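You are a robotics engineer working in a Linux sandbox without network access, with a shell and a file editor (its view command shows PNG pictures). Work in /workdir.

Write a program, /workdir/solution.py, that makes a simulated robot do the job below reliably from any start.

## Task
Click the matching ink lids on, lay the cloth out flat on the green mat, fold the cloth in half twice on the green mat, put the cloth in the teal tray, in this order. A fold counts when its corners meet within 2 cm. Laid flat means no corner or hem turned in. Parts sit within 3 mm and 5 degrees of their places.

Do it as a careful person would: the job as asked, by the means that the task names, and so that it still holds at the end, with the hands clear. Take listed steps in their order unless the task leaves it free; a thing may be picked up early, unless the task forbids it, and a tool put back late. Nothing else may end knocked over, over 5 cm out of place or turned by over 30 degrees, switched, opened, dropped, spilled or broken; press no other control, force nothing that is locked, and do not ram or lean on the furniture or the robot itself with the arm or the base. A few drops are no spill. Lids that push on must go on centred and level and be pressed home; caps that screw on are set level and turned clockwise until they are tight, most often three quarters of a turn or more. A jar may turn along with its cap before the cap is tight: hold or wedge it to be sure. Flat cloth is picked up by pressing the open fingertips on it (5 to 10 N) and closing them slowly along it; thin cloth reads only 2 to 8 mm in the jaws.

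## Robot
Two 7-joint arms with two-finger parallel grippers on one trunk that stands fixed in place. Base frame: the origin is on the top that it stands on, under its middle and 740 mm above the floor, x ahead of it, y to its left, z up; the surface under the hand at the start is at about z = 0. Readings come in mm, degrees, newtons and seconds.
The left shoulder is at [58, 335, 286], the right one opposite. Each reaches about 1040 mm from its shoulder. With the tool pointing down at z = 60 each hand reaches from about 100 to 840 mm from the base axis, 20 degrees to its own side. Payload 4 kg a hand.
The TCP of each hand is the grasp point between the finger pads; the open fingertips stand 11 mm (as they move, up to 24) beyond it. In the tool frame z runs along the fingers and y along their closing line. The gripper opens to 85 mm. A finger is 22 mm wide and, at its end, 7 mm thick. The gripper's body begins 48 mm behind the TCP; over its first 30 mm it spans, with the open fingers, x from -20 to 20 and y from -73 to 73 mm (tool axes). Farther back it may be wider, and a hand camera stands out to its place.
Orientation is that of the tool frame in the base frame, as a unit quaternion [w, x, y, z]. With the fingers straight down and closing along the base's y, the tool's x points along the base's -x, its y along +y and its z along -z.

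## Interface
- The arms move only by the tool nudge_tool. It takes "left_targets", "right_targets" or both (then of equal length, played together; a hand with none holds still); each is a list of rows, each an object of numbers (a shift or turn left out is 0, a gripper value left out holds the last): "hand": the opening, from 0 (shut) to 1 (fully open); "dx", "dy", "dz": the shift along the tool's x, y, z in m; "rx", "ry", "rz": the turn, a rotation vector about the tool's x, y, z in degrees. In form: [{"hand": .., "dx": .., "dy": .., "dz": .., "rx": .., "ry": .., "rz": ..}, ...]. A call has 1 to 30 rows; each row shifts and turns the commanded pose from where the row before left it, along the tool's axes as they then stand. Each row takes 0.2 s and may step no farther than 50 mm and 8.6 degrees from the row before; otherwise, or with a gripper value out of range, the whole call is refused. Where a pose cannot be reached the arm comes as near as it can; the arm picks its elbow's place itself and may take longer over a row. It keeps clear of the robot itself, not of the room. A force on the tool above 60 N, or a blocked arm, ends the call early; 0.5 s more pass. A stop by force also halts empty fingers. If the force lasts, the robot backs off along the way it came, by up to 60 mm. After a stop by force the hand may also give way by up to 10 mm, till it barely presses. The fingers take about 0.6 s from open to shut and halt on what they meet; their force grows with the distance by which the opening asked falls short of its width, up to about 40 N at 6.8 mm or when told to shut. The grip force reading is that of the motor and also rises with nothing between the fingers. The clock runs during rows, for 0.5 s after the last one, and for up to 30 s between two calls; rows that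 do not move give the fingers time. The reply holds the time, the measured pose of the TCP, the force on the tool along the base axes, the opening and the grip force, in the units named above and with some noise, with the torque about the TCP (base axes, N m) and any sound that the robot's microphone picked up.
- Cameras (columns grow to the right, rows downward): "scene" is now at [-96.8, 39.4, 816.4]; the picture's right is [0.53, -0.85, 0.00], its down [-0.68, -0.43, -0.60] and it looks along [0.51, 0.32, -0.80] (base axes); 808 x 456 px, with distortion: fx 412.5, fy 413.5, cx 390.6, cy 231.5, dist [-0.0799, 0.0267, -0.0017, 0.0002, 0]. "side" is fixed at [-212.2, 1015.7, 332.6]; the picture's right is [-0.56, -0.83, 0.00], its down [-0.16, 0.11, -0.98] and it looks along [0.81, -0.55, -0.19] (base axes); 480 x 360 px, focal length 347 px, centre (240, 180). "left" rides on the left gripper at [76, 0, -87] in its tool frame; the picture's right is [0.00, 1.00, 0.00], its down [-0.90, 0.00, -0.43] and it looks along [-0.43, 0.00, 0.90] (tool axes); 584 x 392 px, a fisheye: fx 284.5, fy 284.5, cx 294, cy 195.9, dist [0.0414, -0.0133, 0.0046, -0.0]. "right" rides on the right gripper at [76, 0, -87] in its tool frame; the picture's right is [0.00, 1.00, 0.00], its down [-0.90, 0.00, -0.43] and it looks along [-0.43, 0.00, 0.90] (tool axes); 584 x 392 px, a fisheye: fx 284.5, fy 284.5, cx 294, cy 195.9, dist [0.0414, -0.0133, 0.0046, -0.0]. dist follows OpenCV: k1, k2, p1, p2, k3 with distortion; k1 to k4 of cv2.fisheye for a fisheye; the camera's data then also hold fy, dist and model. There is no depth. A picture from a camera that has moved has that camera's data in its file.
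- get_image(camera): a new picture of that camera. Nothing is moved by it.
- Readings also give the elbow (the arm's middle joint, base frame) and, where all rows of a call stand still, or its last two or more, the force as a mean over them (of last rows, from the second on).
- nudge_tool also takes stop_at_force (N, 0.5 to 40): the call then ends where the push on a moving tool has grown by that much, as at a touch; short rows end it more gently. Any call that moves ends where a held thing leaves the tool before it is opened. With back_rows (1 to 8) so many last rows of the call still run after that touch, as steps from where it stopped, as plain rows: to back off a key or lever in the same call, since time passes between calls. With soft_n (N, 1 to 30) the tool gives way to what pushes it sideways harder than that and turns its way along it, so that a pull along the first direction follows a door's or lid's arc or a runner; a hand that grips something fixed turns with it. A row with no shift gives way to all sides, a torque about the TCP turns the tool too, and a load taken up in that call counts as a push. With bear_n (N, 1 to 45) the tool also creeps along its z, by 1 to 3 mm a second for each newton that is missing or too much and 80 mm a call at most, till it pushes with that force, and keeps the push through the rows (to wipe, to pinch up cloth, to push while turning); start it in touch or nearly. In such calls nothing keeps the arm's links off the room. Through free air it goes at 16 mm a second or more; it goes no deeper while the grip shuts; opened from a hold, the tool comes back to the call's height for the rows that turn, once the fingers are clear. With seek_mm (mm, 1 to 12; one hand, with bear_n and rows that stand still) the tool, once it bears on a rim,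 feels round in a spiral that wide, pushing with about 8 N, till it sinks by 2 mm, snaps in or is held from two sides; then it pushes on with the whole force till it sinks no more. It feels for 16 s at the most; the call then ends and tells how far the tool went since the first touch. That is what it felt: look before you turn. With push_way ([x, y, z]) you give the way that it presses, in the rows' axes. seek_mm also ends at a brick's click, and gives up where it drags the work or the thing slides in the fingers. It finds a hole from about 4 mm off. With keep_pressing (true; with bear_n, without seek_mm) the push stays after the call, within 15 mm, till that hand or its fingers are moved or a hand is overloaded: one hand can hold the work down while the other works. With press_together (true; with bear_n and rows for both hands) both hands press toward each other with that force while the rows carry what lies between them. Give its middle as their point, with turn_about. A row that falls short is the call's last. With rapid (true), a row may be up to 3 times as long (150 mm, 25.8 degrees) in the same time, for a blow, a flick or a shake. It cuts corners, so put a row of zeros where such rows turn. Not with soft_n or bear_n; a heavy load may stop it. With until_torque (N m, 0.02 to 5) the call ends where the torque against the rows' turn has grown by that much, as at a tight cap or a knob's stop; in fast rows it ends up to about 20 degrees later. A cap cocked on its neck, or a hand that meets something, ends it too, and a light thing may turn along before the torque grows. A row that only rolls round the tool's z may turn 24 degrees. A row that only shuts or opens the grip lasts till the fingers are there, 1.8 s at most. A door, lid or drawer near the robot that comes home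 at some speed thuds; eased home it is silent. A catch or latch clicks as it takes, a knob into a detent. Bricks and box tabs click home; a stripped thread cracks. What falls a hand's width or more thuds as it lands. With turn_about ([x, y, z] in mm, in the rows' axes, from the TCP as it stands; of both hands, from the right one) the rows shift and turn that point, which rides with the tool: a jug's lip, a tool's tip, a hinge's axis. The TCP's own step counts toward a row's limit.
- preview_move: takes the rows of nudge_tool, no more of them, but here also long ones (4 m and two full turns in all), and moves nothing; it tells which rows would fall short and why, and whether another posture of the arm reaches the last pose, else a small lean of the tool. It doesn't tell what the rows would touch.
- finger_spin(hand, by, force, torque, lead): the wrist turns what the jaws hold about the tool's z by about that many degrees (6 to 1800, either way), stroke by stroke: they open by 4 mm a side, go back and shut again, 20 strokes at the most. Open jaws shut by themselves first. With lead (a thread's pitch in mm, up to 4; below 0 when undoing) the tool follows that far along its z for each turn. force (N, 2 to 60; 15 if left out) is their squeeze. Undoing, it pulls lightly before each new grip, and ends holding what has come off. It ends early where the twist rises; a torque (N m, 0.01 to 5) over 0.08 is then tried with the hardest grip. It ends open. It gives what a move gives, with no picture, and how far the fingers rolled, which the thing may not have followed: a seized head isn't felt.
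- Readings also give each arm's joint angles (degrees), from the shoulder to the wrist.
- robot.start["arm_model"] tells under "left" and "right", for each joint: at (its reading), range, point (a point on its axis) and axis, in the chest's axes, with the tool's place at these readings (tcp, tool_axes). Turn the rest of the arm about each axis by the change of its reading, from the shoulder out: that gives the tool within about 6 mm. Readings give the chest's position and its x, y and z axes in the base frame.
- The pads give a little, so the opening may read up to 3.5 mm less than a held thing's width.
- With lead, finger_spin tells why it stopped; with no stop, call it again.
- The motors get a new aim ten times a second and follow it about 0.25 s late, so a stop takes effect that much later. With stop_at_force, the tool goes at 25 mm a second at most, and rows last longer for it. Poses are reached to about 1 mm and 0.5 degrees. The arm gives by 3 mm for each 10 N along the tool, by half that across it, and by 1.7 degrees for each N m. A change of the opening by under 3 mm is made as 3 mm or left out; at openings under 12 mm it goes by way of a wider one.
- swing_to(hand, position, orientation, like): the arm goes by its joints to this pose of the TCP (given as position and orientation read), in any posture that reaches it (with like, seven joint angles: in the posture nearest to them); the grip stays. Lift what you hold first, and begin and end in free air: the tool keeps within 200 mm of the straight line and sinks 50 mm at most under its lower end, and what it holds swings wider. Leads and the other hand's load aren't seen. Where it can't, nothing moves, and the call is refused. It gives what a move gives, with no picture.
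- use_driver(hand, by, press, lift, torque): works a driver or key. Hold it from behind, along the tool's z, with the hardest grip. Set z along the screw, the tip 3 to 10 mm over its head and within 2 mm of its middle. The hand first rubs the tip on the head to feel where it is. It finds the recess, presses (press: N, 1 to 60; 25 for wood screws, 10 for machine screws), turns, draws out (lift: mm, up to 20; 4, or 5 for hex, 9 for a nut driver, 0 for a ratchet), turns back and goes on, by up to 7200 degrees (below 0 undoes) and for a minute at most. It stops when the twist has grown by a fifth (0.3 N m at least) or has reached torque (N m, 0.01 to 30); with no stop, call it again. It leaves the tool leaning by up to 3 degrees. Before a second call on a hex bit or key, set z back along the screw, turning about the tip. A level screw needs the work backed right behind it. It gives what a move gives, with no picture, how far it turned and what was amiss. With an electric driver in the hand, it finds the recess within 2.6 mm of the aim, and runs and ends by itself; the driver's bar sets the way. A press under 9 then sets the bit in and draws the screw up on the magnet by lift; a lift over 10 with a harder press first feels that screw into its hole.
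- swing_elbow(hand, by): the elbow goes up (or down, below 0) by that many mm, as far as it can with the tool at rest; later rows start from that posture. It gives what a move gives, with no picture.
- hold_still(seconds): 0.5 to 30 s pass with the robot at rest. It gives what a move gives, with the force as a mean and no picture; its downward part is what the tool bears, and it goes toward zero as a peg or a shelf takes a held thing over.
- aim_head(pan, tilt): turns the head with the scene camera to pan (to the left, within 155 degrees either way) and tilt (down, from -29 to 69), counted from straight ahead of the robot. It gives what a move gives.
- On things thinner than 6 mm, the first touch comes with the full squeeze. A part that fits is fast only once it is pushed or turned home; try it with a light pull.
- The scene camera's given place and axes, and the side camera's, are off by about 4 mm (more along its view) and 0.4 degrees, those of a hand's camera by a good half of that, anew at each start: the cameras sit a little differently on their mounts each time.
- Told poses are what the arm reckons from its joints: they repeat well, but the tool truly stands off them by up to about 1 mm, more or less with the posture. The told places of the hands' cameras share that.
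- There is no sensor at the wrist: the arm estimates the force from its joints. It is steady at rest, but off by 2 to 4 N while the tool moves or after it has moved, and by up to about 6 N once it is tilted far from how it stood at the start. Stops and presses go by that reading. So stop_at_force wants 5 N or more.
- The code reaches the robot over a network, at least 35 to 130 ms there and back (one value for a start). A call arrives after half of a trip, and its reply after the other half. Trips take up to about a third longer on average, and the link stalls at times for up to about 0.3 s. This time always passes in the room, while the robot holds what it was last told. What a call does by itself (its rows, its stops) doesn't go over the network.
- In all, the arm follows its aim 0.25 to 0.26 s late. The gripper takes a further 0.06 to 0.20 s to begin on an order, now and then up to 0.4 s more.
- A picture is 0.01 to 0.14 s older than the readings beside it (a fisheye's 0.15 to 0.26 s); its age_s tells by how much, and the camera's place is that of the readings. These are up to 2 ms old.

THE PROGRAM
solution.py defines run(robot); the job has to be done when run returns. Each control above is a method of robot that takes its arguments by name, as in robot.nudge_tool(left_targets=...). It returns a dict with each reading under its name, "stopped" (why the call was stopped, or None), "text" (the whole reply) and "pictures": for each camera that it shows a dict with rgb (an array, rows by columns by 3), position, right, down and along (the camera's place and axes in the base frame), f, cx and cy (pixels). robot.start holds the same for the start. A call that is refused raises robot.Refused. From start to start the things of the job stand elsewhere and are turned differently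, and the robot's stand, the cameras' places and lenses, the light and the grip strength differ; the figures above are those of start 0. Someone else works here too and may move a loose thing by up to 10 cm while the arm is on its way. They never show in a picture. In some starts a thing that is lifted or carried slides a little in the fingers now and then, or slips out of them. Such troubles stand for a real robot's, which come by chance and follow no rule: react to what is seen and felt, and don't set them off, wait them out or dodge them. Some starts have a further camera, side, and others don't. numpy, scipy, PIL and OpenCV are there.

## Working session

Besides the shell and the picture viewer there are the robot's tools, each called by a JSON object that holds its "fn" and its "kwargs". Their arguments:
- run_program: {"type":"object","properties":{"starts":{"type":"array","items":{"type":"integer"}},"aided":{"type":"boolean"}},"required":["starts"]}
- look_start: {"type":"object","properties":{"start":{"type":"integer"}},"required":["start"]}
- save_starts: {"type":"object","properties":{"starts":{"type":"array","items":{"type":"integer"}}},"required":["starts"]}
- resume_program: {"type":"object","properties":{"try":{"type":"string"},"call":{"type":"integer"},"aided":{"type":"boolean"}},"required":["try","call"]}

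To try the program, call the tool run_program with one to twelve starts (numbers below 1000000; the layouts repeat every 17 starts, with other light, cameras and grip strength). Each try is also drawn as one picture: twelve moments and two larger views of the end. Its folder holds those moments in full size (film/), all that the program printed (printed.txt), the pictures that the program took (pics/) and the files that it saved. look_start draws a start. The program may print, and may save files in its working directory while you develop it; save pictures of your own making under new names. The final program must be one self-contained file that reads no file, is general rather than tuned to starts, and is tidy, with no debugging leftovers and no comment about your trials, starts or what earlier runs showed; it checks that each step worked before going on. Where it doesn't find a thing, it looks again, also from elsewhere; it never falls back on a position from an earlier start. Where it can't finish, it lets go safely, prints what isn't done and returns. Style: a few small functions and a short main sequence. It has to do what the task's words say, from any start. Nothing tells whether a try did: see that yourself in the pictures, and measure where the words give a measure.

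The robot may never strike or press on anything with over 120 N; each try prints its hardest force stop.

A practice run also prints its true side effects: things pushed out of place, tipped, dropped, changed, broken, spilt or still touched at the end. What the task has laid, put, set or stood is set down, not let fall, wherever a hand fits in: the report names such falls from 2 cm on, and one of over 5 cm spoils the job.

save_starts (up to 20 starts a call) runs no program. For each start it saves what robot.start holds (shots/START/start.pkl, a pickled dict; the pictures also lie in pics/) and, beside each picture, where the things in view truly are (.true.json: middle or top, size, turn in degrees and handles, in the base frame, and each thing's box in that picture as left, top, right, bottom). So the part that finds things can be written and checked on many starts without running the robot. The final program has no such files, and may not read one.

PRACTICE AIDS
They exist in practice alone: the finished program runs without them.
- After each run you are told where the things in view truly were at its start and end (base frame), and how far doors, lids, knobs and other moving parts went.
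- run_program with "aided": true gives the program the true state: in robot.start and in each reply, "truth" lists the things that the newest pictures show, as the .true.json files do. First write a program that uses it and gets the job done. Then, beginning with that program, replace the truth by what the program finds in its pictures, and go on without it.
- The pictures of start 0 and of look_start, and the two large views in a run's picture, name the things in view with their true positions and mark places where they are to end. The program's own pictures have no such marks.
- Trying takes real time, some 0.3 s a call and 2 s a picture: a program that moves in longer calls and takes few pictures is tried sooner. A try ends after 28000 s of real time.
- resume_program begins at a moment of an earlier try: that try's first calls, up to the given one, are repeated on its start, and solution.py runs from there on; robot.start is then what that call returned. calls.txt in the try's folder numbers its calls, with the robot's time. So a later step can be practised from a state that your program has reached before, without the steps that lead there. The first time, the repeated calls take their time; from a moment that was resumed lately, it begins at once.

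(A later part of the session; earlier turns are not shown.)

```bash
cd /workdir; cat dev/vision.py dev/table.py; cat dev/build.sh; cat dev/s.sh
```

```text
# ---------------------------------------------------------------- seeing

HUES = {'red': (-28, 28, 0.28), 'green': (-143, -100, 0.12), 'blue': (115, 185, 0.12),
        'mat': (-178, -143, 0.2), 'wood': (-100, -32, 0.17)}   # from, to, least saturation


def project(picture, points):
    """The pixels at which a picture shows these points; NaN for those behind the camera."""
    rays = np.asarray(points, float) - picture['position']
    x, y, z = (rays @ np.asarray(picture[axis]) for axis in ('right', 'down', 'along'))
    k = list(picture.get('dist', [0] * 5))
    z = np.where(z > 1, z, np.nan)
    if picture.get('model') == 'fisheye':
        r = np.hypot(x, y) + 1e-9
        t = np.arctan2(r, z)
        scale = t * np.polyval([*k[3::-1], 1], t * t) / r
        u, v = x * scale, y * scale
    else:
        x, y = x / z, y / z
        r2 = np.where(x * x + y * y < 3, x * x + y * y, np.nan)
        scale = np.polyval([k[4], k[1], k[0], 1], r2)
        u = x * scale + 2 * k[2] * x * y + k[3] * (r2 + 2 * x * x)
        v = y * scale + 2 * k[3] * x * y + k[2] * (r2 + 2 * y * y)
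    return picture['cx'] + picture['f'] * u, picture['cy'] + picture.get('fy', picture['f']) * v


class View:
    """A picture redrawn as a map of the level plane at height z, round a centre."""

    def __init__(self, picture, centre, half, z, grain=1.0):
        self.eye, self.z, self.grain = np.asarray(picture['position'], float), z, grain
        self.origin = np.asarray(centre[:2], float) - half
        ticks = np.arange(0, 2 * half, grain)
        self.xy = self.origin + np.dstack(np.meshgrid(ticks, ticks))
        u, v = project(picture, np.dstack([self.xy, np.full(self.xy.shape[:2], z)]))
        u, v = (np.nan_to_num(c, nan=-9).astype(np.float32) for c in (u, v))
        rgb = cv2.GaussianBlur(picture['rgb'].astype(np.float32), (0, 0), 0.6)
        self.rgb = cv2.remap(rgb, u, v, cv2.INTER_LINEAR)
        self.seen = (u > 1) & (v > 1) & (u < rgb.shape[1] - 2) & (v < rgb.shape[0] - 2)
        if picture.get('model') == 'fisheye':
            du, dv = (u - picture['cx']) / picture['f'], (v - picture['cy']) / picture['f']
            self.seen &= (np.hypot(du, dv) < 1.03) & ((dv < 0.11) | ((abs(du) < 0.28) & (dv < 0.5)))
        r, self.light, b = np.moveaxis(np.log(self.rgb + 4), 2, 0)
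        self.redness, self.blueness = r - self.light, b - self.light

    def coloured(self, name):
        low, high, least = HUES[name]
        hue = np.degrees(np.arctan2(self.blueness, self.redness))
        return (self.seen & ((hue - low) % 360 < high - low) & (self.rgb.max(2) > 25)
                & (np.hypot(self.redness, self.blueness) > least))

    def disc(self, diameter):
        return cv2.getStructuringElement(cv2.MORPH_ELLIPSE, (int(diameter / self.grain) | 1,) * 2)

    def tidied(self, mask, bridge, least):
        """The mask without gaps under bridge mm and without parts thinner than least mm."""
        mask = cv2.morphologyEx(mask.astype(np.uint8), cv2.MORPH_CLOSE, self.disc(bridge))
        return cv2.morphologyEx(mask, cv2.MORPH_OPEN, self.disc(least)) > 0

    def blobs(self, mask, smallest, largest):
        """The connected parts of a mask whose area in square mm is in the range, large ones first."""
        labels, count = ndimage.label(mask)
        areas = np.bincount(labels.ravel(), minlength=count + 1) * self.grain ** 2
        return [labels == i for i in np.argsort(-areas) if i and smallest <= areas[i] <= largest]

    def at(self, mask, xy):
        """The values of a map at these places."""
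        col, line = np.moveaxis((np.asarray(xy) - self.origin) / self.grain, -1, 0)
        return ndimage.map_coordinates(mask.astype(np.float32), [np.atleast_1d(line), np.atleast_1d(col)], order=1)

    def drawn(self, xy, z):
        """Where the map shows a point that is at height z."""
        return self.eye[:2] + (xy - self.eye[:2]) * (self.eye[2] - self.z) / (self.eye[2] - z)

    def inside(self, points):
        """How far each place of the map lies within the hull of the points, in mm."""
        hull = cv2.convexHull(np.float32(points))[:, 0]
        sides = np.roll(hull, -1, 0) - hull
        inward = sides[:, ::-1] * [-1, 1] / (np.linalg.norm(sides, axis=1, keepdims=True) + 1e-9)
        return (self.xy @ inward.T - (hull * inward).sum(1)).min(2)


def rectangle(centre, yaw, length, width):
    return np.array([centre + a * length / 2 * way(yaw) + b * width / 2 * way(yaw + 90)
                     for a, b in ((1, 1), (-1, 1), (-1, -1), (1, -1))])


# ---------------------------------------------------------------- mat, tray and cloth in pictures

class Frame:
    """A level rectangle. Its own axes: a along yaw, b to the left of that."""

    def __init__(self, middle, yaw, size):
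        self.middle, self.yaw, self.size = np.asarray(middle, float), yaw, np.asarray(size, float)
        self.axes = np.array([way(yaw), way(yaw + 90)])

    @classmethod
    def round(cls, points, yaw):
        """The smallest rectangle round the points, its first axis within 45 degrees of yaw."""
        yaw += wrap(cv2.minAreaRect(np.float32(points))[2] - yaw, 90)
        own = points @ np.array([way(yaw), way(yaw + 90)]).T
        low, high = own.min(0), own.max(0)
        return cls((low + high) / 2 @ np.array([way(yaw), way(yaw + 90)]), yaw, high - low)

    def at(self, a, b):
        return self.middle + np.array([a, b]) @ self.axes

    def own(self, xy):
        return (xy - self.middle) @ self.axes.T

    def outside(self, xy):
        """How far points lie outside the rectangle; below 0 within it."""
        return (np.abs(self.own(xy)) - self.size / 2).max(-1)


def green_thing(picture, near, z, sides):
    """The green or teal rectangle with sides in that range whose top is at height z, or None."""
    view = View(picture, near, 450, z, 2.0)
    green = view.seen & (view.redness < -0.1) & (view.blueness > 1.3 * view.redness)
    for least in (21, 3):
        for part in view.blobs(view.tidied(green, 5, least), 3e3, 2e5):
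            frame = Frame.round(view.xy[part], heading(view.xy[part].mean(0)))
            if sides[0] < frame.size.min() and frame.size.max() < sides[1]:
                log('   green', frame.middle, frame.yaw, frame.size)  #DBG
                return frame


def cloth_mask(view, mat):
    """The largest pale patch on the table that has not the colour of the wood, the mat or the tray."""
    a, b = np.moveaxis(mat.own(view.xy), 2, 0)
    table = view.seen & (b < mat.size[1] / 2 + 20) & (b > -400) & (a < 440)
    chroma = np.dstack([view.redness, view.blueness])
    wood = np.median(chroma[table & view.coloured('wood')], 0)
    green = table & (view.redness < -0.15)
    green = np.median(chroma[green], 0) if green.sum() > 500 else wood - (0.6, -0.2)
    pale = table & (view.blueness > 0.6 * wood[1]) & (view.redness > 0.4 * green[0]) & (view.redness < wood[0] + 0.1)
    core = view.blobs(view.tidied(pale & (view.blueness < 0.15), 1, 25), 3000, 2e5)
    if not core:
        return None
    own, beyond = np.median(chroma[core[0]], 0), mat.outside(view.xy)
    off, teal = gap(chroma, own), np.where(beyond > 10, gap(chroma, own + (-0.22, 0.12)), 1)
    mask = table & (off < np.min([0.6 * gap(chroma, wood), gap(chroma, green), teal], 0)) & (off < 0.3)
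    labels, _ = ndimage.label(ndimage.binary_fill_holes(view.tidied(view.tidied(mask, 1, 5), 5, 9)))
    mask = labels == np.bincount(labels[core[0] & (labels > 0)], minlength=2).argmax()
    return mask & (beyond < -4) if (mask & (beyond > 0)).sum() * view.grain ** 2 < 600 else mask


class Cloth:
    """The outline of the cloth as seen from above."""

    def __init__(self, view, mask):
        self.view, self.mask = view, mask
        line = max(cv2.findContours(mask.astype(np.uint8), cv2.RETR_EXTERNAL, cv2.CHAIN_APPROX_NONE)[0], key=len)[:, 0]
        self.outline = view.xy[line[:, 1], line[:, 0]]
        self.middle, self.area = view.xy[mask].mean(0), mask.sum() * view.grain ** 2
        self.whole = not (ndimage.binary_dilation(mask, iterations=3) & ~ndimage.binary_erosion(view.seen)).any()

    def within(self, tip, depth):
        """The place on the cloth so far in from a tip of its outline."""
        near = self.view.xy[self.mask & (gap(self.view.xy, tip) < 45)]
        return tip + depth * unit(near.mean(0) - tip)

    def squareness(self, tip):
        """How well the outline at a tip matches a square corner, from 0 to 1."""
        inward = heading(self.within(tip, 1) - tip)
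        rays = self.view.xy - (tip - 3 * way(inward))
        near = np.linalg.norm(rays, axis=2) < 70
        wedge = (rays @ way(inward - 45) > 0) & (rays @ way(inward + 45) > 0)
        return (near & wedge & self.mask).sum() / (near & (wedge | self.mask)).sum()

    def rumpled(self):
        """The area of the dark lines that folds and ruffles cast well within the outline, in square mm."""
        view = self.view
        lines = cv2.morphologyEx(view.light, cv2.MORPH_BLACKHAT, view.disc(25)) > 0.15
        return (lines & (cv2.erode(self.mask.astype(np.uint8), view.disc(40)) > 0)).sum() * view.grain ** 2

    def corners(self):
        """The four points of the outline that span most, counterclockwise."""
        hull = cv2.approxPolyDP(cv2.convexHull(np.float32(self.outline)), 2, True)[:, 0]
        return np.array(max(combinations(hull, 4), key=lambda four: cv2.contourArea(np.array(four))), float)

    def horns(self):
        """The two tips on either side of the deepest bay of the outline."""
        ends = np.sort(cv2.convexHull(np.float32(self.outline), returnPoints=False)[:, 0])
        stretches = [self.outline.take(range(i, j + 1), 0, mode='wrap') for i, j in zip(ends, [*ends[1:], ends[0] + len(self.outline)])]
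        depth = lambda s: np.abs((s - s[0]) @ way(heading(s[-1] - s[0]) + 90)).max()
        bay = max(stretches, key=lambda s: depth(s) + min(gap(s[0], s[-1]) - 130, 0))
        return bay[[0, -1]]
cd /workdir; cat dev/core.py dev/vision.py dev/lids.py dev/table.py dev/cloth.py "$@" > solution.py; python3 -m py_compile solution.py && wc -l solution.py
cd /workdir; for d in $(ls -d runs/$1_* | sort -t t -k3 -n); do echo "== $d"; python3 - $d <<'PY'
import sys,re
out=[];t=0
for l in open(sys.argv[1]+'/log.txt'):
    m=re.match(r'\[\d+\] t=([\d.]+)',l)
    if m: t=int(float(m.group(1)))
    if l.startswith('PARAM'): out.append(l.strip()[6:40])
    elif l.startswith('TROUBLE'): out.append('T:'+l[8:].strip())
    elif l.startswith('PASS'): out.append('P'+re.search(r'\[.*?\]',l).group(0).replace('.0','').replace(' ',''))
    elif l.startswith('SLIDE'): out.append('s')
    elif l.startswith('NOTE rope') or l.startswith('NOTE hem'): out.append(l.split()[1]+l.split()[2][:3])
    elif l.startswith('BRUSH'): out.append('b')
    elif l.startswith('NOTE lost'): out.append('lost')
    elif l.startswith('PEEK shaken'): out.append('TR')
    elif l.startswith('GRIP'): out.append('g'+'/'.join(re.findall(r'(?:\(|GRIP )([\d.]+)(?:,| |$)',l.strip())))
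    elif l.startswith('NOTE strip'): out.append('jut'+l.split()[-1]+'@'+l.split()[2])
    elif l.startswith('VERDICT beyond'): out.append('bey'+l[15:].strip())
    elif l.startswith('VERDICT'): 
        m=re.search(r'\] \[.*?\] (\[.*?\]) ([\d.]+) .* rumpled ([\d.]+)',l); out.append(f"V{max(map(abs,eval(m.group(1)))):.0f}/{float(m.group(2)):.0f}/{float(m.group(3)):.0f}")
    elif l.startswith('STAGE'):
        m=re.search(r'pairs (\[.*?\]) all (\d+)',l); n=' '.join(w for w in l.split()[1:3] if w.isupper())
        out.append(('\n  ' if n in('FLAT','LIDS') else '')+f"{n}({t}"+((' '+(m.group(1).replace('.0','') if 'STRIP' in n else m.group(2))) if m and n!='FLAT' else '')+')')
    elif l.startswith('FAILED'): out.append(l.strip())
    elif 'passed its limit' in l or 'blocked' in l: out.append('!'+l.split()[0])
print(' '.join(out))
PY
done
```

```bash
cd /workdir; cat dev/lids.py
```

```text
# ---------------------------------------------------------------- the ink lids

COLOURS = ('red', 'green', 'blue')
LID = ((39, 0), (39, 16))                    # outlines as squares: side and height, mm
PAD = ((39, 10), (39, 17), (29, 25.5))
LID_ON_PAD = ((39, 10), (39, 33))
BLOCK = (190, 56)
PAD_PITCH = 65
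PAD_RISE = 17                                # a seated lid is this much higher than a lying one


class Ink:
    """The places of the pads and of the loose lids, by colour."""

    def __init__(self, pads, lids):
        self.pads, self.lids = pads, lids
        first, last = max(combinations(pads.values(), 2), key=lambda ends: gap(*ends))
        self.middle, self.yaw = (first + last) / 2, heading(last - first)

    def from_block(self, points):
        """How far points lie outside the block, in mm; below 0 on it."""
        over = np.abs((points - self.middle) @ np.array([way(self.yaw), way(self.yaw + 90)]).T) - (95, 28)
        return over.max(-1)

    def room(self, points, colour):
        """How near the points come to the block or to a lid of another colour."""
        others = [gap(points, xy).min() - 24 for c, xy in self.lids.items() if c != colour]
        return min([self.from_block(points).min(), *others])


def colour_spots(view, colour):
    """The middle of each patch of an ink colour, and how clearly it shows the dark rim of a pad."""
    lines = cv2.morphologyEx(np.log(view.rgb.max(2) + 4), cv2.MORPH_BLACKHAT, view.disc(11))
    patches = view.blobs(view.tidied(view.tidied(view.coloured(colour), 1, 3), 7, 13), 450, 4200)
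    inner = lambda middle: gap(view.xy, middle) < 17
    middles = [view.xy[patch].mean(0) for patch in patches]
    return [(middle, np.percentile(lines[inner(middle)], 92)) for middle in middles]


def row_misfit(spots):
    """How far three spots are from being the row of pads, in mm."""
    first, middle, last = min(((a, b, c) for i in range(3) for a, b, c in [np.roll(spots, i, 0)]),
                              key=lambda r: gap((r[0] + r[2]) / 2, r[1]))
    return gap((first + last) / 2, middle) + abs(gap(first, last) - 2 * PAD_PITCH) / 2


def ink_things(picture, z=17):
    """The pads and lids that a picture shows, or None if it doesn't show the row of pads."""
    view = View(picture, (450, 350), 400, z, 1.5)
    spots = [colour_spots(view, colour) for colour in COLOURS]
    cost = lambda three: row_misfit([s[0] for s in three]) - 10 * min(sum(s[1] for s in three), 1)
    pads = min(product(*spots), key=cost, default=None)
    if pads is None or row_misfit([s[0] for s in pads]) > 14:
        return None
    lids = {colour: min((s for s in found if s is not pad), key=lambda s: gap(s[0], pad[0]))[0]
            for colour, found, pad in zip(COLOURS, spots, pads) if len(found) > 1}
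    return Ink({colour: pad[0] for colour, pad in zip(COLOURS, pads)}, lids)


def fit_square(picture, colour, near, shape):
    """Place and yaw of the thing of this colour and shape that a close picture shows near a place."""
    view = View(picture, near, 60, shape[-1][1], 1.0)
    patches = view.blobs(view.tidied(view.coloured(colour), 7, 9), 500, 4200)
    if not patches:
        return None
    patch = view.inside(view.xy[min(patches, key=lambda p: gap(view.xy[p].mean(0), near))]) > -0.5
    other = np.any([view.coloured(name) for name in HUES if name != colour], 0)
    votes = patch * 1.0 - (other & ~patch) - 0.15 * ~patch

    def cover(p):
        corners = [view.drawn(rectangle(p[:2], p[2], side, side), z) for side, z in shape]
        return np.clip(view.inside(np.vstack(corners)) / 1.5 + 0.5, 0, 1)

    loss = lambda p: -(cover(p) * votes).sum()
    start = min((np.r_[view.xy[patch].mean(0), yaw] for yaw in range(0, 90, 10)), key=loss)
    best = optimize.minimize(loss, start, method='Nelder-Mead', options={
        'initial_simplex': start + np.vstack([np.zeros(3), np.diag([3, 3, 6])]), 'xatol': 0.1, 'fatol': 0.2}).x
    covered = cover(best) > 0.5
    fit_square.q = ((covered & patch).sum() / covered.sum(), (covered & patch).sum() / patch.sum(), view.seen[covered].mean())  #DBG
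    log('   fit', colour, best, np.round(fit_square.q, 2).tolist())  #DBG
    whole = view.seen[covered].mean() > 0.97 and (covered & patch).sum() > 0.5 * covered.sum()
    return (best[:2], best[2]) if whole else None


def find_ink(arms, colour=None):
    """Look for the pads, and for the lid of a colour, from one place after another."""
    found = None
    for xy, z, yaw in (((450, 420), 260, 20), ((470, 300), 280, -10), ((400, 480), 230, 50)):
        arms.go(L, raised(arms.aim[L], 130), pose(xy, z, yaw))
        for camera in ('scene', L):
            ink = ink_things(arms.look(camera))
            log('   ink', ink and (np.round(list(ink.pads.values())).tolist(), {c: np.round(v).tolist() for c, v in ink.lids.items()}))  #DBG
            if ink and colour in (None, *ink.lids):
                return ink
            found = ink or found
    if not found:
        raise Trouble('the ink pads cannot be found')
    return found


def raised(p, z):
    return np.array([*p[:2], max(p[2], z), *p[3:]])


def lid_pose(xy, rise, yaw, tilt):
    """The pose of a hand that holds a lid whose foot is at the height rise."""
    return pose(xy, rise + 10 + 11 * abs(np.sin(np.radians(tilt))), yaw, tilt, beyond=15)


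def lid_grasp(ink, colour, xy, yaws):
    """The yaw at the lid, the yaw at its pad and the tilt for both: in reach, with room for the fingers."""
    options = []
    for yaw, pad_yaw in product(yaws, (ink.yaw, ink.yaw + 180)):
        fingers = np.vstack([rectangle(xy + side * way(yaw + 90), yaw, 22, 9) for side in (-31, 31)])
        tilt = next((t for t in range(0, -36, -1) if reaches(L, lid_pose(xy, 0, yaw, t))
                     and reaches(L, lid_pose(ink.pads[colour], PAD_RISE, pad_yaw, t))), None)
        if tilt is not None:
            tight = max(0, 5 - ink.room(fingers, colour))
            options.append((3 * tight - tilt + 0.05 * (abs(wrap(yaw - 20)) + abs(wrap(pad_yaw - 20))), yaw, pad_yaw, tilt))
    if not options:
        raise Trouble(f'the {colour} lid lies out of reach')
    return min(options)[1:]


def close_look(arms, colour, shape, xy, yaw, tilt):
    """Hover short of a place and fit the square thing there, from a second spot if need be."""
    for back, aside in ((42, 0), (30, 20), (55, -20)):
        if not arms.go(L, lid_pose(xy - back * way(yaw) + aside * way(yaw + 90), 45, yaw, tilt)):
            raise Trouble(f'the hand was stopped near the {colour} lid or pad')
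        picture = arms.look(L)
        found = fit_square(picture, colour, xy, shape)
        if found:
            return *found, picture
    raise Trouble(f'the {colour} lid or pad is no longer where it was')


def upside_down(picture, xy, z):
    """Whether the lid shows the dark lines of its hollow side."""
    view = View(picture, xy, 30, z, 1.0)
    lines = cv2.morphologyEx(np.log(view.rgb.max(2) + 4), cv2.MORPH_BLACKHAT, view.disc(15))
    log('   hollow', 100 * np.percentile(lines[gap(view.xy, xy) < 18], 90))  #DBG
    return np.percentile(lines[gap(view.xy, xy) < 18], 90) > 0.28


def pick_lid(arms, ink, colour):
    """Take the lid by two sides; returns the yaw and tilt with which it goes on its pad, and whether it is upside down."""
    xy = ink.lids.get(colour, ink.pads[colour])
    rise = 20 if ink.from_block(xy) < -5 else 0
    shape = [(side, z + rise) for side, z in LID]
    yaw, _, tilt = lid_grasp(ink, colour, xy, [outward(L, xy)])
    arms.go(L, (lid_pose(xy, 90, yaw, tilt), 52))
    for _ in range(4):
        seen, turn, picture = close_look(arms, colour, shape, xy, yaw, tilt)
        better, pad_yaw, tilt = lid_grasp(ink, colour, seen, turn + 90 * np.arange(4))
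        steady = gap(seen, xy) < 8 and abs(wrap(better - yaw)) < 8
        xy, yaw = seen, better
        if steady:
            break
    arms.go(L, lid_pose(xy, rise + 24, yaw, tilt))
    if not arms.go(L, lid_pose(xy, rise, yaw, tilt), step=5, stop_at_force=9):
        arms.go(L, arms.aim[L] + [0, 0, 2, 0, 0, 0])
    arms.go(L, (arms.aim[L], 0))
    if not holds_lid(arms):
        raise Trouble(f'the {colour} lid was missed')
    return pad_yaw, tilt, not rise and upside_down(picture, xy, LID[1][1])


def holds_lid(arms):
    return 35 < arms.opening(L) < 43


def carry_lid(arms, xy, yaw, tilt):
    """Carry the lid low, just clear of the other things."""
    above = lid_pose(xy, 45, yaw, tilt)
    arms.go(L, raised(arms.aim[L], above[2]), above, step=30)
    if not holds_lid(arms):
        raise Trouble('a lid slipped from the fingers')


def press_lid(arms, xy, yaw, tilt):
    """Lower the lid onto its pad, feel for the fit and press; true if it clicked home."""
    arms.go(L, lid_pose(xy, 38, yaw, tilt), lid_pose(xy, PAD_RISE + 13, yaw, tilt), step=15)
    arms.heard = ''
    arms.go(L, lid_pose(xy, PAD_RISE - 3, yaw, tilt), step=2, stop_at_force=6)
    downward = attitude(yaw, tilt).inv().apply([0, 0, -1]).tolist()
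    entered = lambda: arms.pose(L)[2] < lid_pose(xy, PAD_RISE + 5, yaw, tilt)[2]
    plain, seek = {}, {'seek_mm': 6}
    for manner in (plain, seek, plain) if entered() or 'snap' in arms.heard else (seek, plain):
        arms.nudge({L: [{}] * 8}, bear_n=20, push_way=downward, **manner)
        arms.ease(L)
        if 'snap' in arms.heard:
            return True
    return False


def set_lid_aside(arms, ink, mat, colour, tilt):
    """Put the lid down on a free spot of the mat, where it settles level; returns the spot and the hand's yaw."""
    spots = [mat.at(a, b) for a in (-130, -80, -30) for b in (-50, 10, 70, 130)]
    spot = max(spots, key=lambda xy: min(ink.room(xy[None], colour), 120) - 0.3 * gap(xy, SHOULDER[L][:2]))
    yaw = outward(L, spot) + 90
    carry_lid(arms, spot, yaw, tilt)
    arms.go(L, lid_pose(spot, 2, yaw, tilt), step=5, stop_at_force=6)
    return spot, yaw


def turn_over(arms, xy, yaw):
    """Turn a lid that lies between the fingers onto its side, and from there upright."""
    at = lambda z, tilt, opening: (pose(xy, z, yaw, tilt, beyond=19), opening)
    for before, after in ((13, 24), (22, 14)):
        arms.go(L, (arms.aim[L], 54))
        arms.go(L, at(30, arms.aim[L][4], 54), at(30, -35, 54), at(before, -35, 54), step=10)
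        arms.go(L, at(before, -35, 0))
        if not holds_lid(arms):
            return
        arms.go(L, at(40, -35, 0), at(40, 55, 0), step=15)
        arms.go(L, at(after, 55, 0), step=3, stop_at_force=6)
        arms.look('side')  #DBG


def put_lid_on(arms, mat, colour):
    ink = find_ink(arms, colour)
    yaw, tilt, hollow = pick_lid(arms, ink, colour)
    if hollow or P.get('flip') and not P.update(flip=False):  #DBG
    #if hollow:
        turn_over(arms, *set_lid_aside(arms, ink, mat, colour, tilt))
        raise Trouble(f'the {colour} lid lay upside down')
    pad = ink.pads[colour]
    try:
        for _ in range(2):
            carry_lid(arms, pad - 42 * way(yaw), yaw, tilt)
            pad, turn, _ = close_look(arms, colour, PAD, pad, yaw, tilt)
            yaw += wrap(turn - yaw, 90)
            if holds_lid(arms) and press_lid(arms, pad, yaw, tilt):
                return
        raise Trouble(f'the {colour} lid did not click')
    except Trouble:
        if holds_lid(arms):
            set_lid_aside(arms, ink, mat, colour, tilt)
        raise


def let_go_of_lid(arms):
    arms.go(L, (arms.aim[L], 54))
    arms.go(L, raised(arms.aim[L], 100))


def put_lids_on(arms, mat):
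    for colour in COLOURS:
        for tries_left in range(7, -1, -1):
            try:
                put_lid_on(arms, mat, colour)
                break
            except Trouble as trouble:
                log('TROUBLE', trouble)  #DBG
                if not tries_left:
                    raise
            finally:
                let_go_of_lid(arms)
    return find_ink(arms)
```

```bash
cd /workdir; bash dev/s.sh 123 | cut -c1-700; cat dev/stage.py; ls runs | tail -30
```

```text
== runs/123_start0

  LIDS(79) P[-1,0] g4.8/5.2 P[0,-1] g2.2/1.9 s s 
  FLAT(257) g3.3/3.0 V6/5/0 STRIP(293 [4, 6]) jut-291.5@178.5 g3.0 STRIP(318 [4, 7]) jut35.0@90.7 g0.0 STRIP(337 [5, 8]) jut34.7@91.5 g0.0 STRIP(353 [6, 9]) jut34.3@91.1 g0.0 STRIP(372 [7, 9]) jut33.3@91.0 g0.0 STRIP(388 [5, 7]) jut36.1@91.7 g1.1 REJECTED(408) g2.2 TR rope368 g2.2 TR rope216 g3.7 TR rope220 g1.5 TR rope359 g3.0 TR rope308 g6.7/5.2 hem243 P[0,1] ![333] P[0,-1] g0.0/0.0 P[0,-1] g3.7/3.3 s P[0,1] FAILED time cap
== runs/123_start1

  LIDS(90) P[-1,0] g9.7/8.7 P[0,1] g2.8/2.3 s s s s 
  FLAT(320) g1.6/2.3 V14/5/0 STRIP(349 [4, 12]) jut-310.3@181.3 g6.0 STRIP(375 [4, 19]) jut24.9@88.2 g2.8 PACKET(399 17) bey[4.1, 2.7] V9/9/0 GOOD(399) g2.1 TR rope262 g3.9 TR rope283 g5.3 TR rope256 g3.9 TR rope221 g6.4 TR rope314 g7.6/7.1 hem243 P[0,1] g8.1/8.7 ![305] P[-1,0] g3.9/12.0 FAILED time cap
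== runs/123_start2

  LIDS(85) FAILED the edge of the table cannot be felt 94.6
== runs/123_start4

  LIDS(77) P[-1,0] g16.3/4.1 P[0,-1] g3.1/5.5 s s s 
  FLAT(254) g3.6/3.6 V10/7/0 STRIP(291 [7, 4]) jut-295.3@179.5 g2.9 STRIP(313 [6, 15]) jut40.2@87.8 g1.7 STRIP(333 [10, 18]) jut30.0@84.0 g2.4 STRIP(356 [9, 18]) jut41.0@90.7 g2.4 STRIP(378 [18, 18]) jut25.7@84.5 g2.4 STRIP(395 [19, 25]) jut31.1@89.2 g1.9 PACKET(424 17) bey[1.8, 0.1] V8/5/1202 REJECTED(424) g4.3 TR rope378 g4.8/4.3 hem243 P[0,1] ![274] P[-1,0] g6.0/2.9 P[0,1] g5.3/2.4 s 
  FLAT(677) g3.1/3.1 V10/6/0 STRIP(715 [6, 10]) jut-304.9@179.8 g2.4 STRIP(737 [8, 15]) jut24.0@92.3 g2.4 FAILED time cap
== runs/123_start5

  LIDS(77) P[-1,0] g7.9/5.6 P[0,1] g4.0/5.9 lost P[0,-1] g5.6/5.9 s s s 
  FLAT(294) g2.6/3.6 V4/6/0 STRIP(330 [7, 5]) jut-290.9@180.3 g2.6 STRIP(354 [5, 10]) jut29.9@90.0 g2.3 PACKET(378 7) bey[0.8, 0.0] V5/6/0 GOOD(378) g5.3 TR rope361 g2.6 TR rope340 g2.3 TR rope362 g1.3 TR rope347 g2.6 TR rope363 g6.3/2.6 hem246 P[0,1] ![305] P[0,-1] g3.3/3.3 P[0,-1] g2.3/4.3 P[0,1] g4.0/5.6 lost FAILED time cap
== runs/123_start6
T:the blue lid or pad is no longer where it was 
  LIDS(98) P[-1,0] g6.7/5.2 P[0,1] g1.5/3.0 s s 
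  FLAT(254) g4.1/4.1 V6/10/0 STRIP(288 [4, 7]) jut-290.1@180.1 g3.0 STRIP(314 [3, 4]) jut19.7@92.0 g2.2 PACKET(338 31) bey[0.2, 15.0] V7/14/25 GOOD(338) g6.3 TR rope278 g1.9 TR rope236 g3.0 TR rope324 g3.3 TR rope358 g3.7 TR rope310 g4.8/1.9 hem30. P[0,1] ![301] P[1,0] g4.1/7.8 P[-1,0] ![325] P[-1,0] ![332] g5.9 TR rope210 g3.3 TR rope261 g5.5 TR FAILED time cap
== runs/123_start8
T:the hand was stopped near the green lid or pad 
  LIDS(94) P[-1,0] g6.2/3.9 P[0,1] g2.7/3.1 s s s s s 
  FLAT(308) g3.5/2.7 V3/3/0 STRIP(342 [5, 7]) jut-296.6@179.7 g1.2 STRIP(361 [5, 4]) jut-298.9@180.7 g2.7 STRIP(386 [9, 23]) jut24.4@90.0 g2.3 PACKET(409 28) bey[6.1, 3.7] V7/10/1174 REJECTED(409) g4.3 TR rope334 g5.1 TR rope332 g3.1 TR rope341 g1.2 rope333 g2.3 TR rope357 g3.5/3.1 hem246 P[0,1] ![325] P[0,1] ![332] P[-1,0] ![337] P[0,1] ![343] g2.7 TR rope279 g6.2 TR rope289 g7.4 TR FAILED time cap
== runs/123_start9

  LIDS(77) FAILED the edge of the table cannot be felt 85.3
== runs/123_start10

  LIDS(92) P[-1,0] g11.2/7.7 P[0,1] g17.2/2.4 s s s s 
  FLAT(314) g2.7/3.2 V4/4/0 STRIP(349 [7, 9]) jut-296.4@179.8 g2.7 STRIP(374 [6, 22]) jut25.1@89.1 g14.5 STRIP(389 [6, 24]) jut27.4@90.0 g3.2 PACKET(414 21) bey[12.4, 4.8] V11/8/0 GOOD(414) g5.3 TR rope320 g7.1 TR rope336 g11.2 TR rope286 g4.4 TR rope302 g5.3 TR rope348 g7.1/3.6 hem274 P[0,1] ![337] P[1,0] g3.2/4.1 P[0,-1] g3.2/3.2 FAILED time cap
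== runs/123_start11

  LIDS(80) P[-1,0] g7.2/2.9 lost P[-1,0] g4.9/4.0 P[0,-1] ![107] g3.6/3.2 s s 
  FLAT(269) g4.0/4.0 V5/4/0 STRIP(306 [8, 7]) jut-302.0@181.2 g3.6 STRIP(334 [6, 19]) jut31.8@90.0 g3.2 PACKET(359 87) bey[35.8, 36.6] V45/45/1053 REJECTED(359) g4.0 TR rope276 g2.3 TR rope314 g2.9 TR rope260 g6.8 TR rope311 g5.2 TR rope294 g50.8/8.5 hem164 P[0,1] g10.8/6.5 P[0,-1] g2.0 TR rope374 g3.2 TR rope304 FAILED time cap
== runs/123_start12

  LIDS(96) P[0,-1] g6.7/2.3 P[0,1] g5.7/4.4 s s s s 
  FLAT(283) g2.3/4.0 V112/29/403 BAD STRIP(317 [42, 202]) REJECTED(317) g0.0 rope278 g3.1 rope291 g0.0 rope285 g0.8 rope276 g0.0 rope283 g8.0/4.4 hem144 P[0,1] g4.8/5.2 lost P[1,0] g8.0/3.1 P[0,1] g3.1/8.8 P[0,-1] g3.1/2.1 s s s s b s g3.1 TR rope353 FAILED time cap
== runs/123_start13

  LIDS(77) P[-1,0] g9.6/4.8 P[-1,0] g9.9/3.2 P[0,1] g10.4/8.0 s s s s b b s P[0,-1] g6.4/8.8 s s s 
  FLAT(456) g3.5/2.9 V6/4/0 STRIP(494 [3, 5]) jut-297.0@179.2 g0.0 STRIP(510 [2, 6]) jut-302.7@180.5 g0.0 STRIP(525 [3, 6]) jut-304.1@181.3 g0.3 STRIP(543 [3, 6]) jut-306.9@182.0 g2.9 STRIP(569 [11, 36]) jut28.5@90.0 g2.9 PACKET(597 59) bey[26.2, 5.9] V28/28/979 REJECTED(597) g7.2 TR rope264 g6.7 TR rope334 g4.5 TR rope324 g3.2 TR FAILED time cap
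# python3 dev/stage.py RUN SIZE 'from-regex' 'to-regex' [starts] : one row per start, looks between two log marks (last occurrence of from)
import pickle,cv2,numpy as np,sys,glob,re
sys.path.insert(0,'/workdir/dev'); from geo import project
from top import top
run,S,a,b=sys.argv[1],int(sys.argv[2]),sys.argv[3],sys.argv[4]
dirs=[f'runs/{run}_start{s}' for s in sys.argv[5].split(',')] if len(sys.argv)>5 and sys.argv[5]!='-' else sorted(glob.glob(f'runs/{run}_*'),key=lambda d:int(d.split('start')[1]))
half=int(sys.argv[6]) if len(sys.argv)>6 else 190
back=int(sys.argv[7]) if len(sys.argv)>7 else 1
def crop(f):
    pic,truth,rd=pickle.load(open(f,'rb')); c=truth['cloth']
    if f.endswith(('left.pkl','right.pkl')):
        if pic['position'][2]>300: return cv2.resize(top(f,half,2*half/S),(S,S))
        im=pic['rgb'][:,:,::-1].copy(); uv=project(pic,np.array(c['own_corners'],float))
        for i,q in enumerate(uv):
            if np.all(np.abs(q)<2000): pt=tuple(q.round().astype(int).tolist()); cv2.circle(im,pt,1,(0,0,255),-1)
        im=cv2.resize(im[110:350,174:414] if pic['position'][2]<190 else im[0:392,98:490],(S,S),interpolation=cv2.INTER_CUBIC)
    else:
        uv=project(pic,np.array(c['own_corners']+[c['centre']],float)); m=uv[-1]
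        rr=max(np.abs(uv-m).max()*1.3,55); s=S/(2*rr)
        im=cv2.warpAffine(pic['rgb'][:,:,::-1],np.array([[s,0,S/2-s*m[0]],[0,s,S/2-s*m[1]]]),(S,S),flags=cv2.INTER_CUBIC)
        for i,q in enumerate(uv[:4]):
            pt=tuple(((q-m)*s+S/2).astype(int).tolist()); cv2.circle(im,pt,2,(0,0,255),-1); cv2.putText(im,str(i),(pt[0]+4,pt[1]),0,0.45,(0,0,255),1)
    cv2.putText(im,f.split('/')[1][9:]+' '+f.split('look')[1][:-4],(4,14),0,0.45,(0,255,255),1); return im
rows=[]
for d in dirs:
    ls=open(d+'/log.txt').read().split('\n'); st=[i for i,l in enumerate(ls) if re.match(a,l)]
    if not st: continue
    i=st[0]; j=next((k for k in range(i+1,len(ls)) if re.match(b,ls[k])),len(ls))
    pics=[(k,m) for k,l in enumerate(ls) for m in [re.match(r'\[(\d+)\] picture (\w+)',l)] if m]
    pre=[m for k,m in pics if k<i]
    sel=(pre[-back:] if back else [])+[m for k,m in pics if i<=k<=j]
    rows.append([crop(f'{d}/look{int(m.group(1)):03d}_{m.group(2)}.pkl') for m in sel])
W=1800//S; n=min(max(map(len,rows)),W); per=max(1,W//n); blank=rows[0][0]*0
rows=[r[k:k+n] for r in rows for k in range(0,max(len(r),1),n)]
rows=[r+[blank]*(n-len(r)) for r in rows]
while len(rows)%per: rows.append([blank]*n)
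cv2.imwrite('/tmp/a.png',np.vstack([np.hstack(sum(rows[i:i+per],[])) for i in range(0,len(rows),per)]))
118_start5
118_start7
118_start9
119_start6
120_start6
121_start1
121_start10
121_start12
121_start14
121_start15
121_start16
121_start3
121_start5
121_start6
121_start7
121_start8
121_start9
122_start6
123_start0
123_start1
123_start10
123_start11
123_start12
123_start13
123_start2
123_start4
123_start5
123_start6
123_start8
123_start9
```

```bash
cd /workdir; bash dev/s.sh 121 | cut -c1-600; bash dev/s.sh 118 | cut -c1-600
```

```text
== runs/121_start1
False 62 T:a lid slipped from the fingers 
  LIDS(103) P[-1,0] g9.9/3.2 P[0,1] g5.3/4.8 s s s 
  FLAT(260) g4.4/2.8 V10/4/104 STRIP(294 [3, 10]) jut-300.9@178.9 g2.8 STRIP(316 [14, 36]) jut5.5@97.7 g3.2 STRIP(336 [15, 40]) jut23.0@90.0 g12.9 STRIP(350 [15, 36]) jut23.0@90.0 g12.9 STRIP(363 [15, 35]) jut21.9@90.0 g2.3 PACKET(388 213) bey[3.9, 0.0] V66/19/745 P[-1,0] g2.8 TR P[0,-1] g6.4/8.5 P[0,1] g5.5 TR P[-1,0] g5.3/6.0 P[-1,0] g8.1/6.4 P[1,0] g4.4/9.7 P[0,-1] g2.3/7.1 s s FAILED time cap
== runs/121_start3
True 62 T:the red lid lay upside down T:the red lid lay upside down 
  LIDS(167) P[-1,0] g6.0/2.4 P[1,0] g8.8/0.0 P[0,1] g2.7/6.0 s s s s s 
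  FLAT(365) g3.6/2.7 V10/6/0 STRIP(400 [3, 15]) jut-292.4@179.8 g2.4 STRIP(423 [3, 22]) jut25.9@90.9 g2.7 PACKET(445 7) bey[0.0, 0.0] V7/5/0 g3.6 TRAY(474 11) V18/7/0 DONE(478)
== runs/121_start5
True 56 T:the red lid lay upside down T:a lid slipped from the fingers T:the red lid lay upside down 
  LIDS(187) P[-1,0] g5.9/5.9 P[0,1] g2.6/6.9 s s s s 
  FLAT(376) g2.6/3.3 V4/5/0 STRIP(409 [4, 10]) jut-291.9@180.0 g4.0 STRIP(430 [4, 9]) jut21.5@96.4 g2.3 PACKET(455 47) bey[1.0, 14.3] V15/22/220 P[0,1] g7.6 TR P[-1,0] g5.3/3.3 ![250] ![251] P[0,1] g5.9/8.2 ![268] P[0,-1] g5.9/5.6 P[0,1] g7.9/5.3 ![300] P[0,-1] g7.6/8.2 P[0,1] FAILED time cap
== runs/121_start6
False 56 
  LIDS(85) P[-1,0] g9.2/3.0 P[0,1] g3.3/6.3 s s s s 
  FLAT(264) g3.0/3.0 V3/4/0 STRIP(296 [16, 7]) jut-295.1@180.9 g3.0 STRIP(319 [16, 15]) jut27.8@91.4 g3.0 PACKET(342 19) bey[1.9, 3.1] V3/5/740 P[0,-1] g4.4 TR P[0,-1] g5.2/7.0 lost P[0,-1] g4.8/4.8 s s s s b s P[0,1] g1.5/3.3 lost s s s s b b s P[-1,0] g5.5/4.8 FAILED time cap
== runs/121_start7
False 56 
  LIDS(83) P[-1,0] g7.6/8.0 P[0,-1] g8.0/4.0 s s s 
  FLAT(267) g2.8/2.8 V5/5/0 STRIP(303 [7, 22]) jut-295.5@179.7 g2.8 STRIP(322 [7, 20]) jut26.5@90.9 g2.4 PACKET(350 17) bey[0.0, 2.2] V7/7/0 g3.6 TRAY(380 11) V10/8/0 DONE(384)
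== runs/121_start8
True 56 T:the red lid lay upside down T:the red lid lay upside down 
  LIDS(163) P[-1,0] g8.2/4.3 P[0,1] g2.3/3.9 s 
  FLAT(290) g3.5/2.7 V5/4/0 STRIP(322 [2, 10]) jut-294.8@179.1 g2.3 STRIP(343 [2, 27]) jut38.3@87.5 P[1,0] g5.5 TR P[0,-1] g5.5 TR P[0,1] g3.9/2.7 P[-1,0] ![233] g30.0/31.2 P[0,1] g3.1/2.7 P[-1,0] g5.1 TR P[0,1] g3.9/6.2 P[0,1] g3.1 TR FAILED the cloth does not lie flat 630.4
== runs/121_start9
False 56 T:the red lid was missed 
  LIDS(88) P[-1,0] g6.0/10.8 P[0,1] g4.8/3.9 s s s s b b s P[0,-1] g6.3/2.4 P[0,1] g6.0 TR P[0,-1] g5.7/5.7 P[0,1] g3.3 TR P[0,1] g5.1/6.3 P[0,1] g2.1 TR FAILED the cloth does not lie flat 531.7
== runs/121_start10
True 56 T:the red lid lay upside down T:the red lid lay upside down 
  LIDS(180) P[-1,0] g8.8/6.5 P[0,1] g6.0/8.0 s s s s 
  FLAT(369) g3.2/3.6 V8/5/0 STRIP(402 [2, 4]) jut-292.9@180.0 g6.8 STRIP(424 [2, 23]) jut34.0@89.7 g6.0 PACKET(451 35) bey[1.1, 0.0] V5/5/83 g2.0 TRAY(481 25) V9/7/83 DONE(503)
== runs/121_start12
False 62 
  LIDS(97) P[0,-1] g7.6/4.4 P[-1,0] g3.1/4.4 P[0,1] g3.6/5.2 ![116] s 
  FLAT(264) g3.6/2.7 V23/16/0 BAD STRIP(297 [12, 24]) P[0,1] g6.3/2.7 P[0,-1] g5.2/3.1 P[0,1] g4.8 TR P[0,1] g5.2/6.1 ![195] s s s s b b b s P[0,-1] g4.8/2.3 s s 
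  FLAT(623) g3.6/4.4 V17/12/0 BAD STRIP(655 [8, 26]) P[0,1] g5.2/5.2 P[0,-1] FAILED time cap
== runs/121_start14
True 62 T:the red lid lay upside down T:the red lid lay upside down 
  LIDS(169) P[-1,0] g8.8/6.4 P[0,1] g3.2/4.8 s s P[1,0] g3.2 TR P[0,-1] g10.0/5.6 s s s s b b b s s P[0,1] g8.0/2.4 s 
  FLAT(574) g2.4/0.0 V101/10/488 BAD STRIP(603 [241, 244]) P[0,-1] g6.0/4.8 s s s 
  FLAT(688) FAILED time cap
== runs/121_start15
False 56 
  LIDS(81) P[-1,0] g3.6/6.3 P[1,0] g7.1/5.2 lost P[0,1] ![102] g16.0/18.1 s s 
  FLAT(232) g4.4/4.4 V6/7/0 STRIP(265 [5, 4]) jut-298.2@179.3 g4.4 STRIP(288 [7, 20]) jut24.2@90.3 g4.0 PACKET(316 18) bey[6.1, 6.9] V8/10/0 g4.0 TRAY(348 16) V15/5/0 DONE(352)
== runs/121_start16
False 56 
  LIDS(88) P[-1,0] g7.6/6.7 P[0,1] g2.8/2.8 s s s s 
  FLAT(289) g4.5/3.1 V6/3/0 STRIP(321 [11, 5]) jut-294.4@180.0 g2.8 STRIP(343 [10, 14]) jut31.5@91.6 g13.7 STRIP(356 [10, 14]) jut31.1@91.4 g14.3 STRIP(369 [10, 14]) jut29.9@91.4 g3.1 PACKET(391 9) bey[0.0, 0.0] V7/7/0 g3.9 TRAY(423 14) V12/4/0 DONE(442)
== runs/118_start0
{'passes': 6, 'rounds': 6, 'inset' 
  LIDS(71) P[-1,0] g5.9/4.1 P[0,1] g6.7/4.8 s s 
  FLAT(199) g4.4/3.0 STRIP(231 [2, 9]) V5/5/0 jut-291.9@179.5 g3.0 STRIP(253 [3, 17]) jut27.9@90.4 g3.0 PACKET(280 13) V12/12/0 g3.3 TRAY(311 12) V21/7/0 DONE(311)
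== runs/118_start1
{'passes': 6, 'rounds': 6, 'inset' T:a lid slipped from the fingers T:the green lid did not click T:the green lid did not click T:the green lid did not click T:the green lid did not click T:the green lid did not click FAILED the green lid did not click 409.5
== runs/118_start2
{'passes': 6, 'rounds': 6, 'inset' 
  LIDS(82) P[-1,0] g3.1/4.1 P[0,1] g4.4/4.8 s s s 
  FLAT(239) g2.7/3.7 STRIP(276 [5, 10]) V9/4/0 jut-298.6@180.3 g2.7 STRIP(298 [5, 23]) jut20.4@91.3 g2.4 PACKET(325 9) V9/10/0 g4.1 ![179] TRAY(346 8) V15/6/0 g4.1 TRAY(377 8) V14/4/0 DONE(396)
== runs/118_start3
{'passes': 6, 'rounds': 6, 'inset' 
  LIDS(82) P[-1,0] g4.8/6.0 P[0,1] g2.7/3.6 s s s s 
  FLAT(245) g2.7/4.1 STRIP(278 [5, 17]) V8/4/0 jut-323.3@180.8 g0.0 STRIP(294 [4, 11]) V12/8/0 jut-326.1@181.5 g0.0 STRIP(310 [4, 9]) V19/6/0 P[0,1] g12.1/6.5 P[0,-1] g5.6/3.2 P[0,1] g10.9/11.6 P[0,-1] g4.4/6.5 P[0,1] g6.5/6.8 P[0,-1] g5.3/4.8 s s 
  FLAT(603) g3.6/2.7 STRIP(632 [4, 3]) V10/5/0 jut-321.0@179.5 g2.7 STRIP(656 [4, 2]) jut23.3@90.8 g0.0 STRIP(672 [4, 2]) jut21.5@91.1 g0.0 STRIP(690 [4, 2]) jut20.7@90.7 g0.0 STRIP(707 [4, 2]) jut21.1@90.7 g0.0 STRIP(721 [4, 2]) FAILED the cloth is not folded 722.4
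== runs/118_start4
{'passes': 6, 'rounds': 6, 'inset' 
  LIDS(81) P[-1,0] g4.8/6.5 P[0,1] g2.9/3.1 s 
  FLAT(197) g3.6/2.9 STRIP(232 [3, 6]) V5/6/0 jut-292.9@179.1 g2.9 STRIP(255 [2, 13]) jut32.0@91.5 g2.4 PACKET(288 11) V6/7/0 g4.1 TRAY(318 8) V15/4/0 DONE(318)
== runs/118_start5
{'passes': 6, 'rounds': 6, 'inset' 
  LIDS(93) P[-1,0] g5.3/3.6 P[0,1] g2.0/1.7 s s 
  FLAT(221) g2.6/3.6 STRIP(251 [3, 7]) V4/5/0 jut-295.3@180.3 g4.0 STRIP(274 [3, 10]) jut38.2@87.6 g0.0 STRIP(289 [3, 10]) jut37.0@87.1 g8.2 STRIP(315 [32, 198]) P[-1,0] g5.6/0.3 P[-1,0] ![173] g5.6/5.6 P[-1,0] g7.9/6.3 P[0,1] g3.3/5.6 s s s 
  FLAT(536) g3.3/3.3 STRIP(566 [51, 11]) V10/15/0 jut-297.2@180.7 g2.6 STRIP(587 [39, 14]) jut25.3@88.7 g12.5 PACKET(614 136) V42/35/1089 FAILED the cloth is not folded 616.3
== runs/118_start7
{'passes': 6, 'rounds': 6, 'inset' 
  LIDS(73) P[-1,0] g7.2/6.0 P[-1,0] g6.4/7.2 P[0,-1] g4.8/2.4 s s 
  FLAT(249) g2.8/3.6 STRIP(280 [6, 9]) V9/6/0 jut-297.4@180.5 g0.0 STRIP(296 [6, 9]) V16/6/0 jut-299.4@181.1 g2.8 STRIP(316 [6, 18]) jut20.4@91.5 g2.4 PACKET(344 29) V10/25/0 P[0,1] g0.0/6.8 P[1,0] g0.0/4.4 P[0,1] g0.0/6.4 P[1,0] g0.0/7.6 P[0,1] g0.0/6.4 P[0,1] g2.8/4.0 lost FAILED the cloth does not lie flat 477.7
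== runs/118_start9
{'passes': 6, 'rounds': 6, 'inset' 
  LIDS(75) P[-1,0] g4.8/7.2 P[1,0] g2.4/4.8 P[0,-1] g5.7/2.7 s s 
  FLAT(279) g3.6/4.5 STRIP(311 [4, 6]) V6/7/0 jut-262.8@180.3 g2.7 STRIP(331 [3, 6]) jut36.8@89.2 g27.6 ![167] ![169] ![171] STRIP(364 [3, 8]) jut36.3@87.5 g27.6 STRIP(396 [3, 7]) jut35.1@87.3 g27.6 ![191] STRIP(421 [4, 13]) jut37.7@86.9 g27.6 ![199] STRIP(445 [4, 6]) jut36.4@86.8 g27.9 P[1,0] g0.0/2.4 P[0,1] g0.0/6.9 P[1,0] g0.0/4.8 P[0,1] g0.0/6.9 P[1,0] g0.0/6.0 P[0,1] g2.7/6.9 lost FAILED the cloth does not lie flat 626.7
== runs/118_start11
{'passes': 6, 'rounds': 6, 'inset' 
  LIDS(79) P[-1,0] g2.3/3.6 P[0,1] g6.8/5.9 s s s 
  FLAT(212) g2.9/2.3 STRIP(244 [3, 3]) V8/4/0 jut-298.7@180.9 g2.3 STRIP(266 [2, 3]) jut25.6@91.1 g2.9 PACKET(296 24) V15/8/0 g4.0 TRAY(330 19) V12/6/0 DONE(330)
== runs/118_start12
{'passes': 6, 'rounds': 6, 'inset' T:the red lid did not click T:the red lid did not click T:the red lid did not click T:the hand was stopped near the red lid or pad T:the red lid did not click T:the red lid did not click FAILED the red lid did not click 401.6
== runs/118_start13
{'passes': 6, 'rounds': 6, 'inset' 
  LIDS(92) P[-1,0] g9.1/19.5 P[0,1] g3.5/6.4 s s s s 
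  FLAT(256) g3.5/2.9 STRIP(289 [2, 5]) V10/6/0 jut-298.1@180.3 g2.4 STRIP(311 [2, 14]) jut29.2@90.0 g2.9 PACKET(338 7) V9/8/0 g6.1 TRAY(369 8) V17/5/0 DONE(369)
== runs/118_start14
{'passes': 6, 'rounds': 6, 'inset' 
  LIDS(85) FAILED the block of ink pads cannot be found 96.4
```

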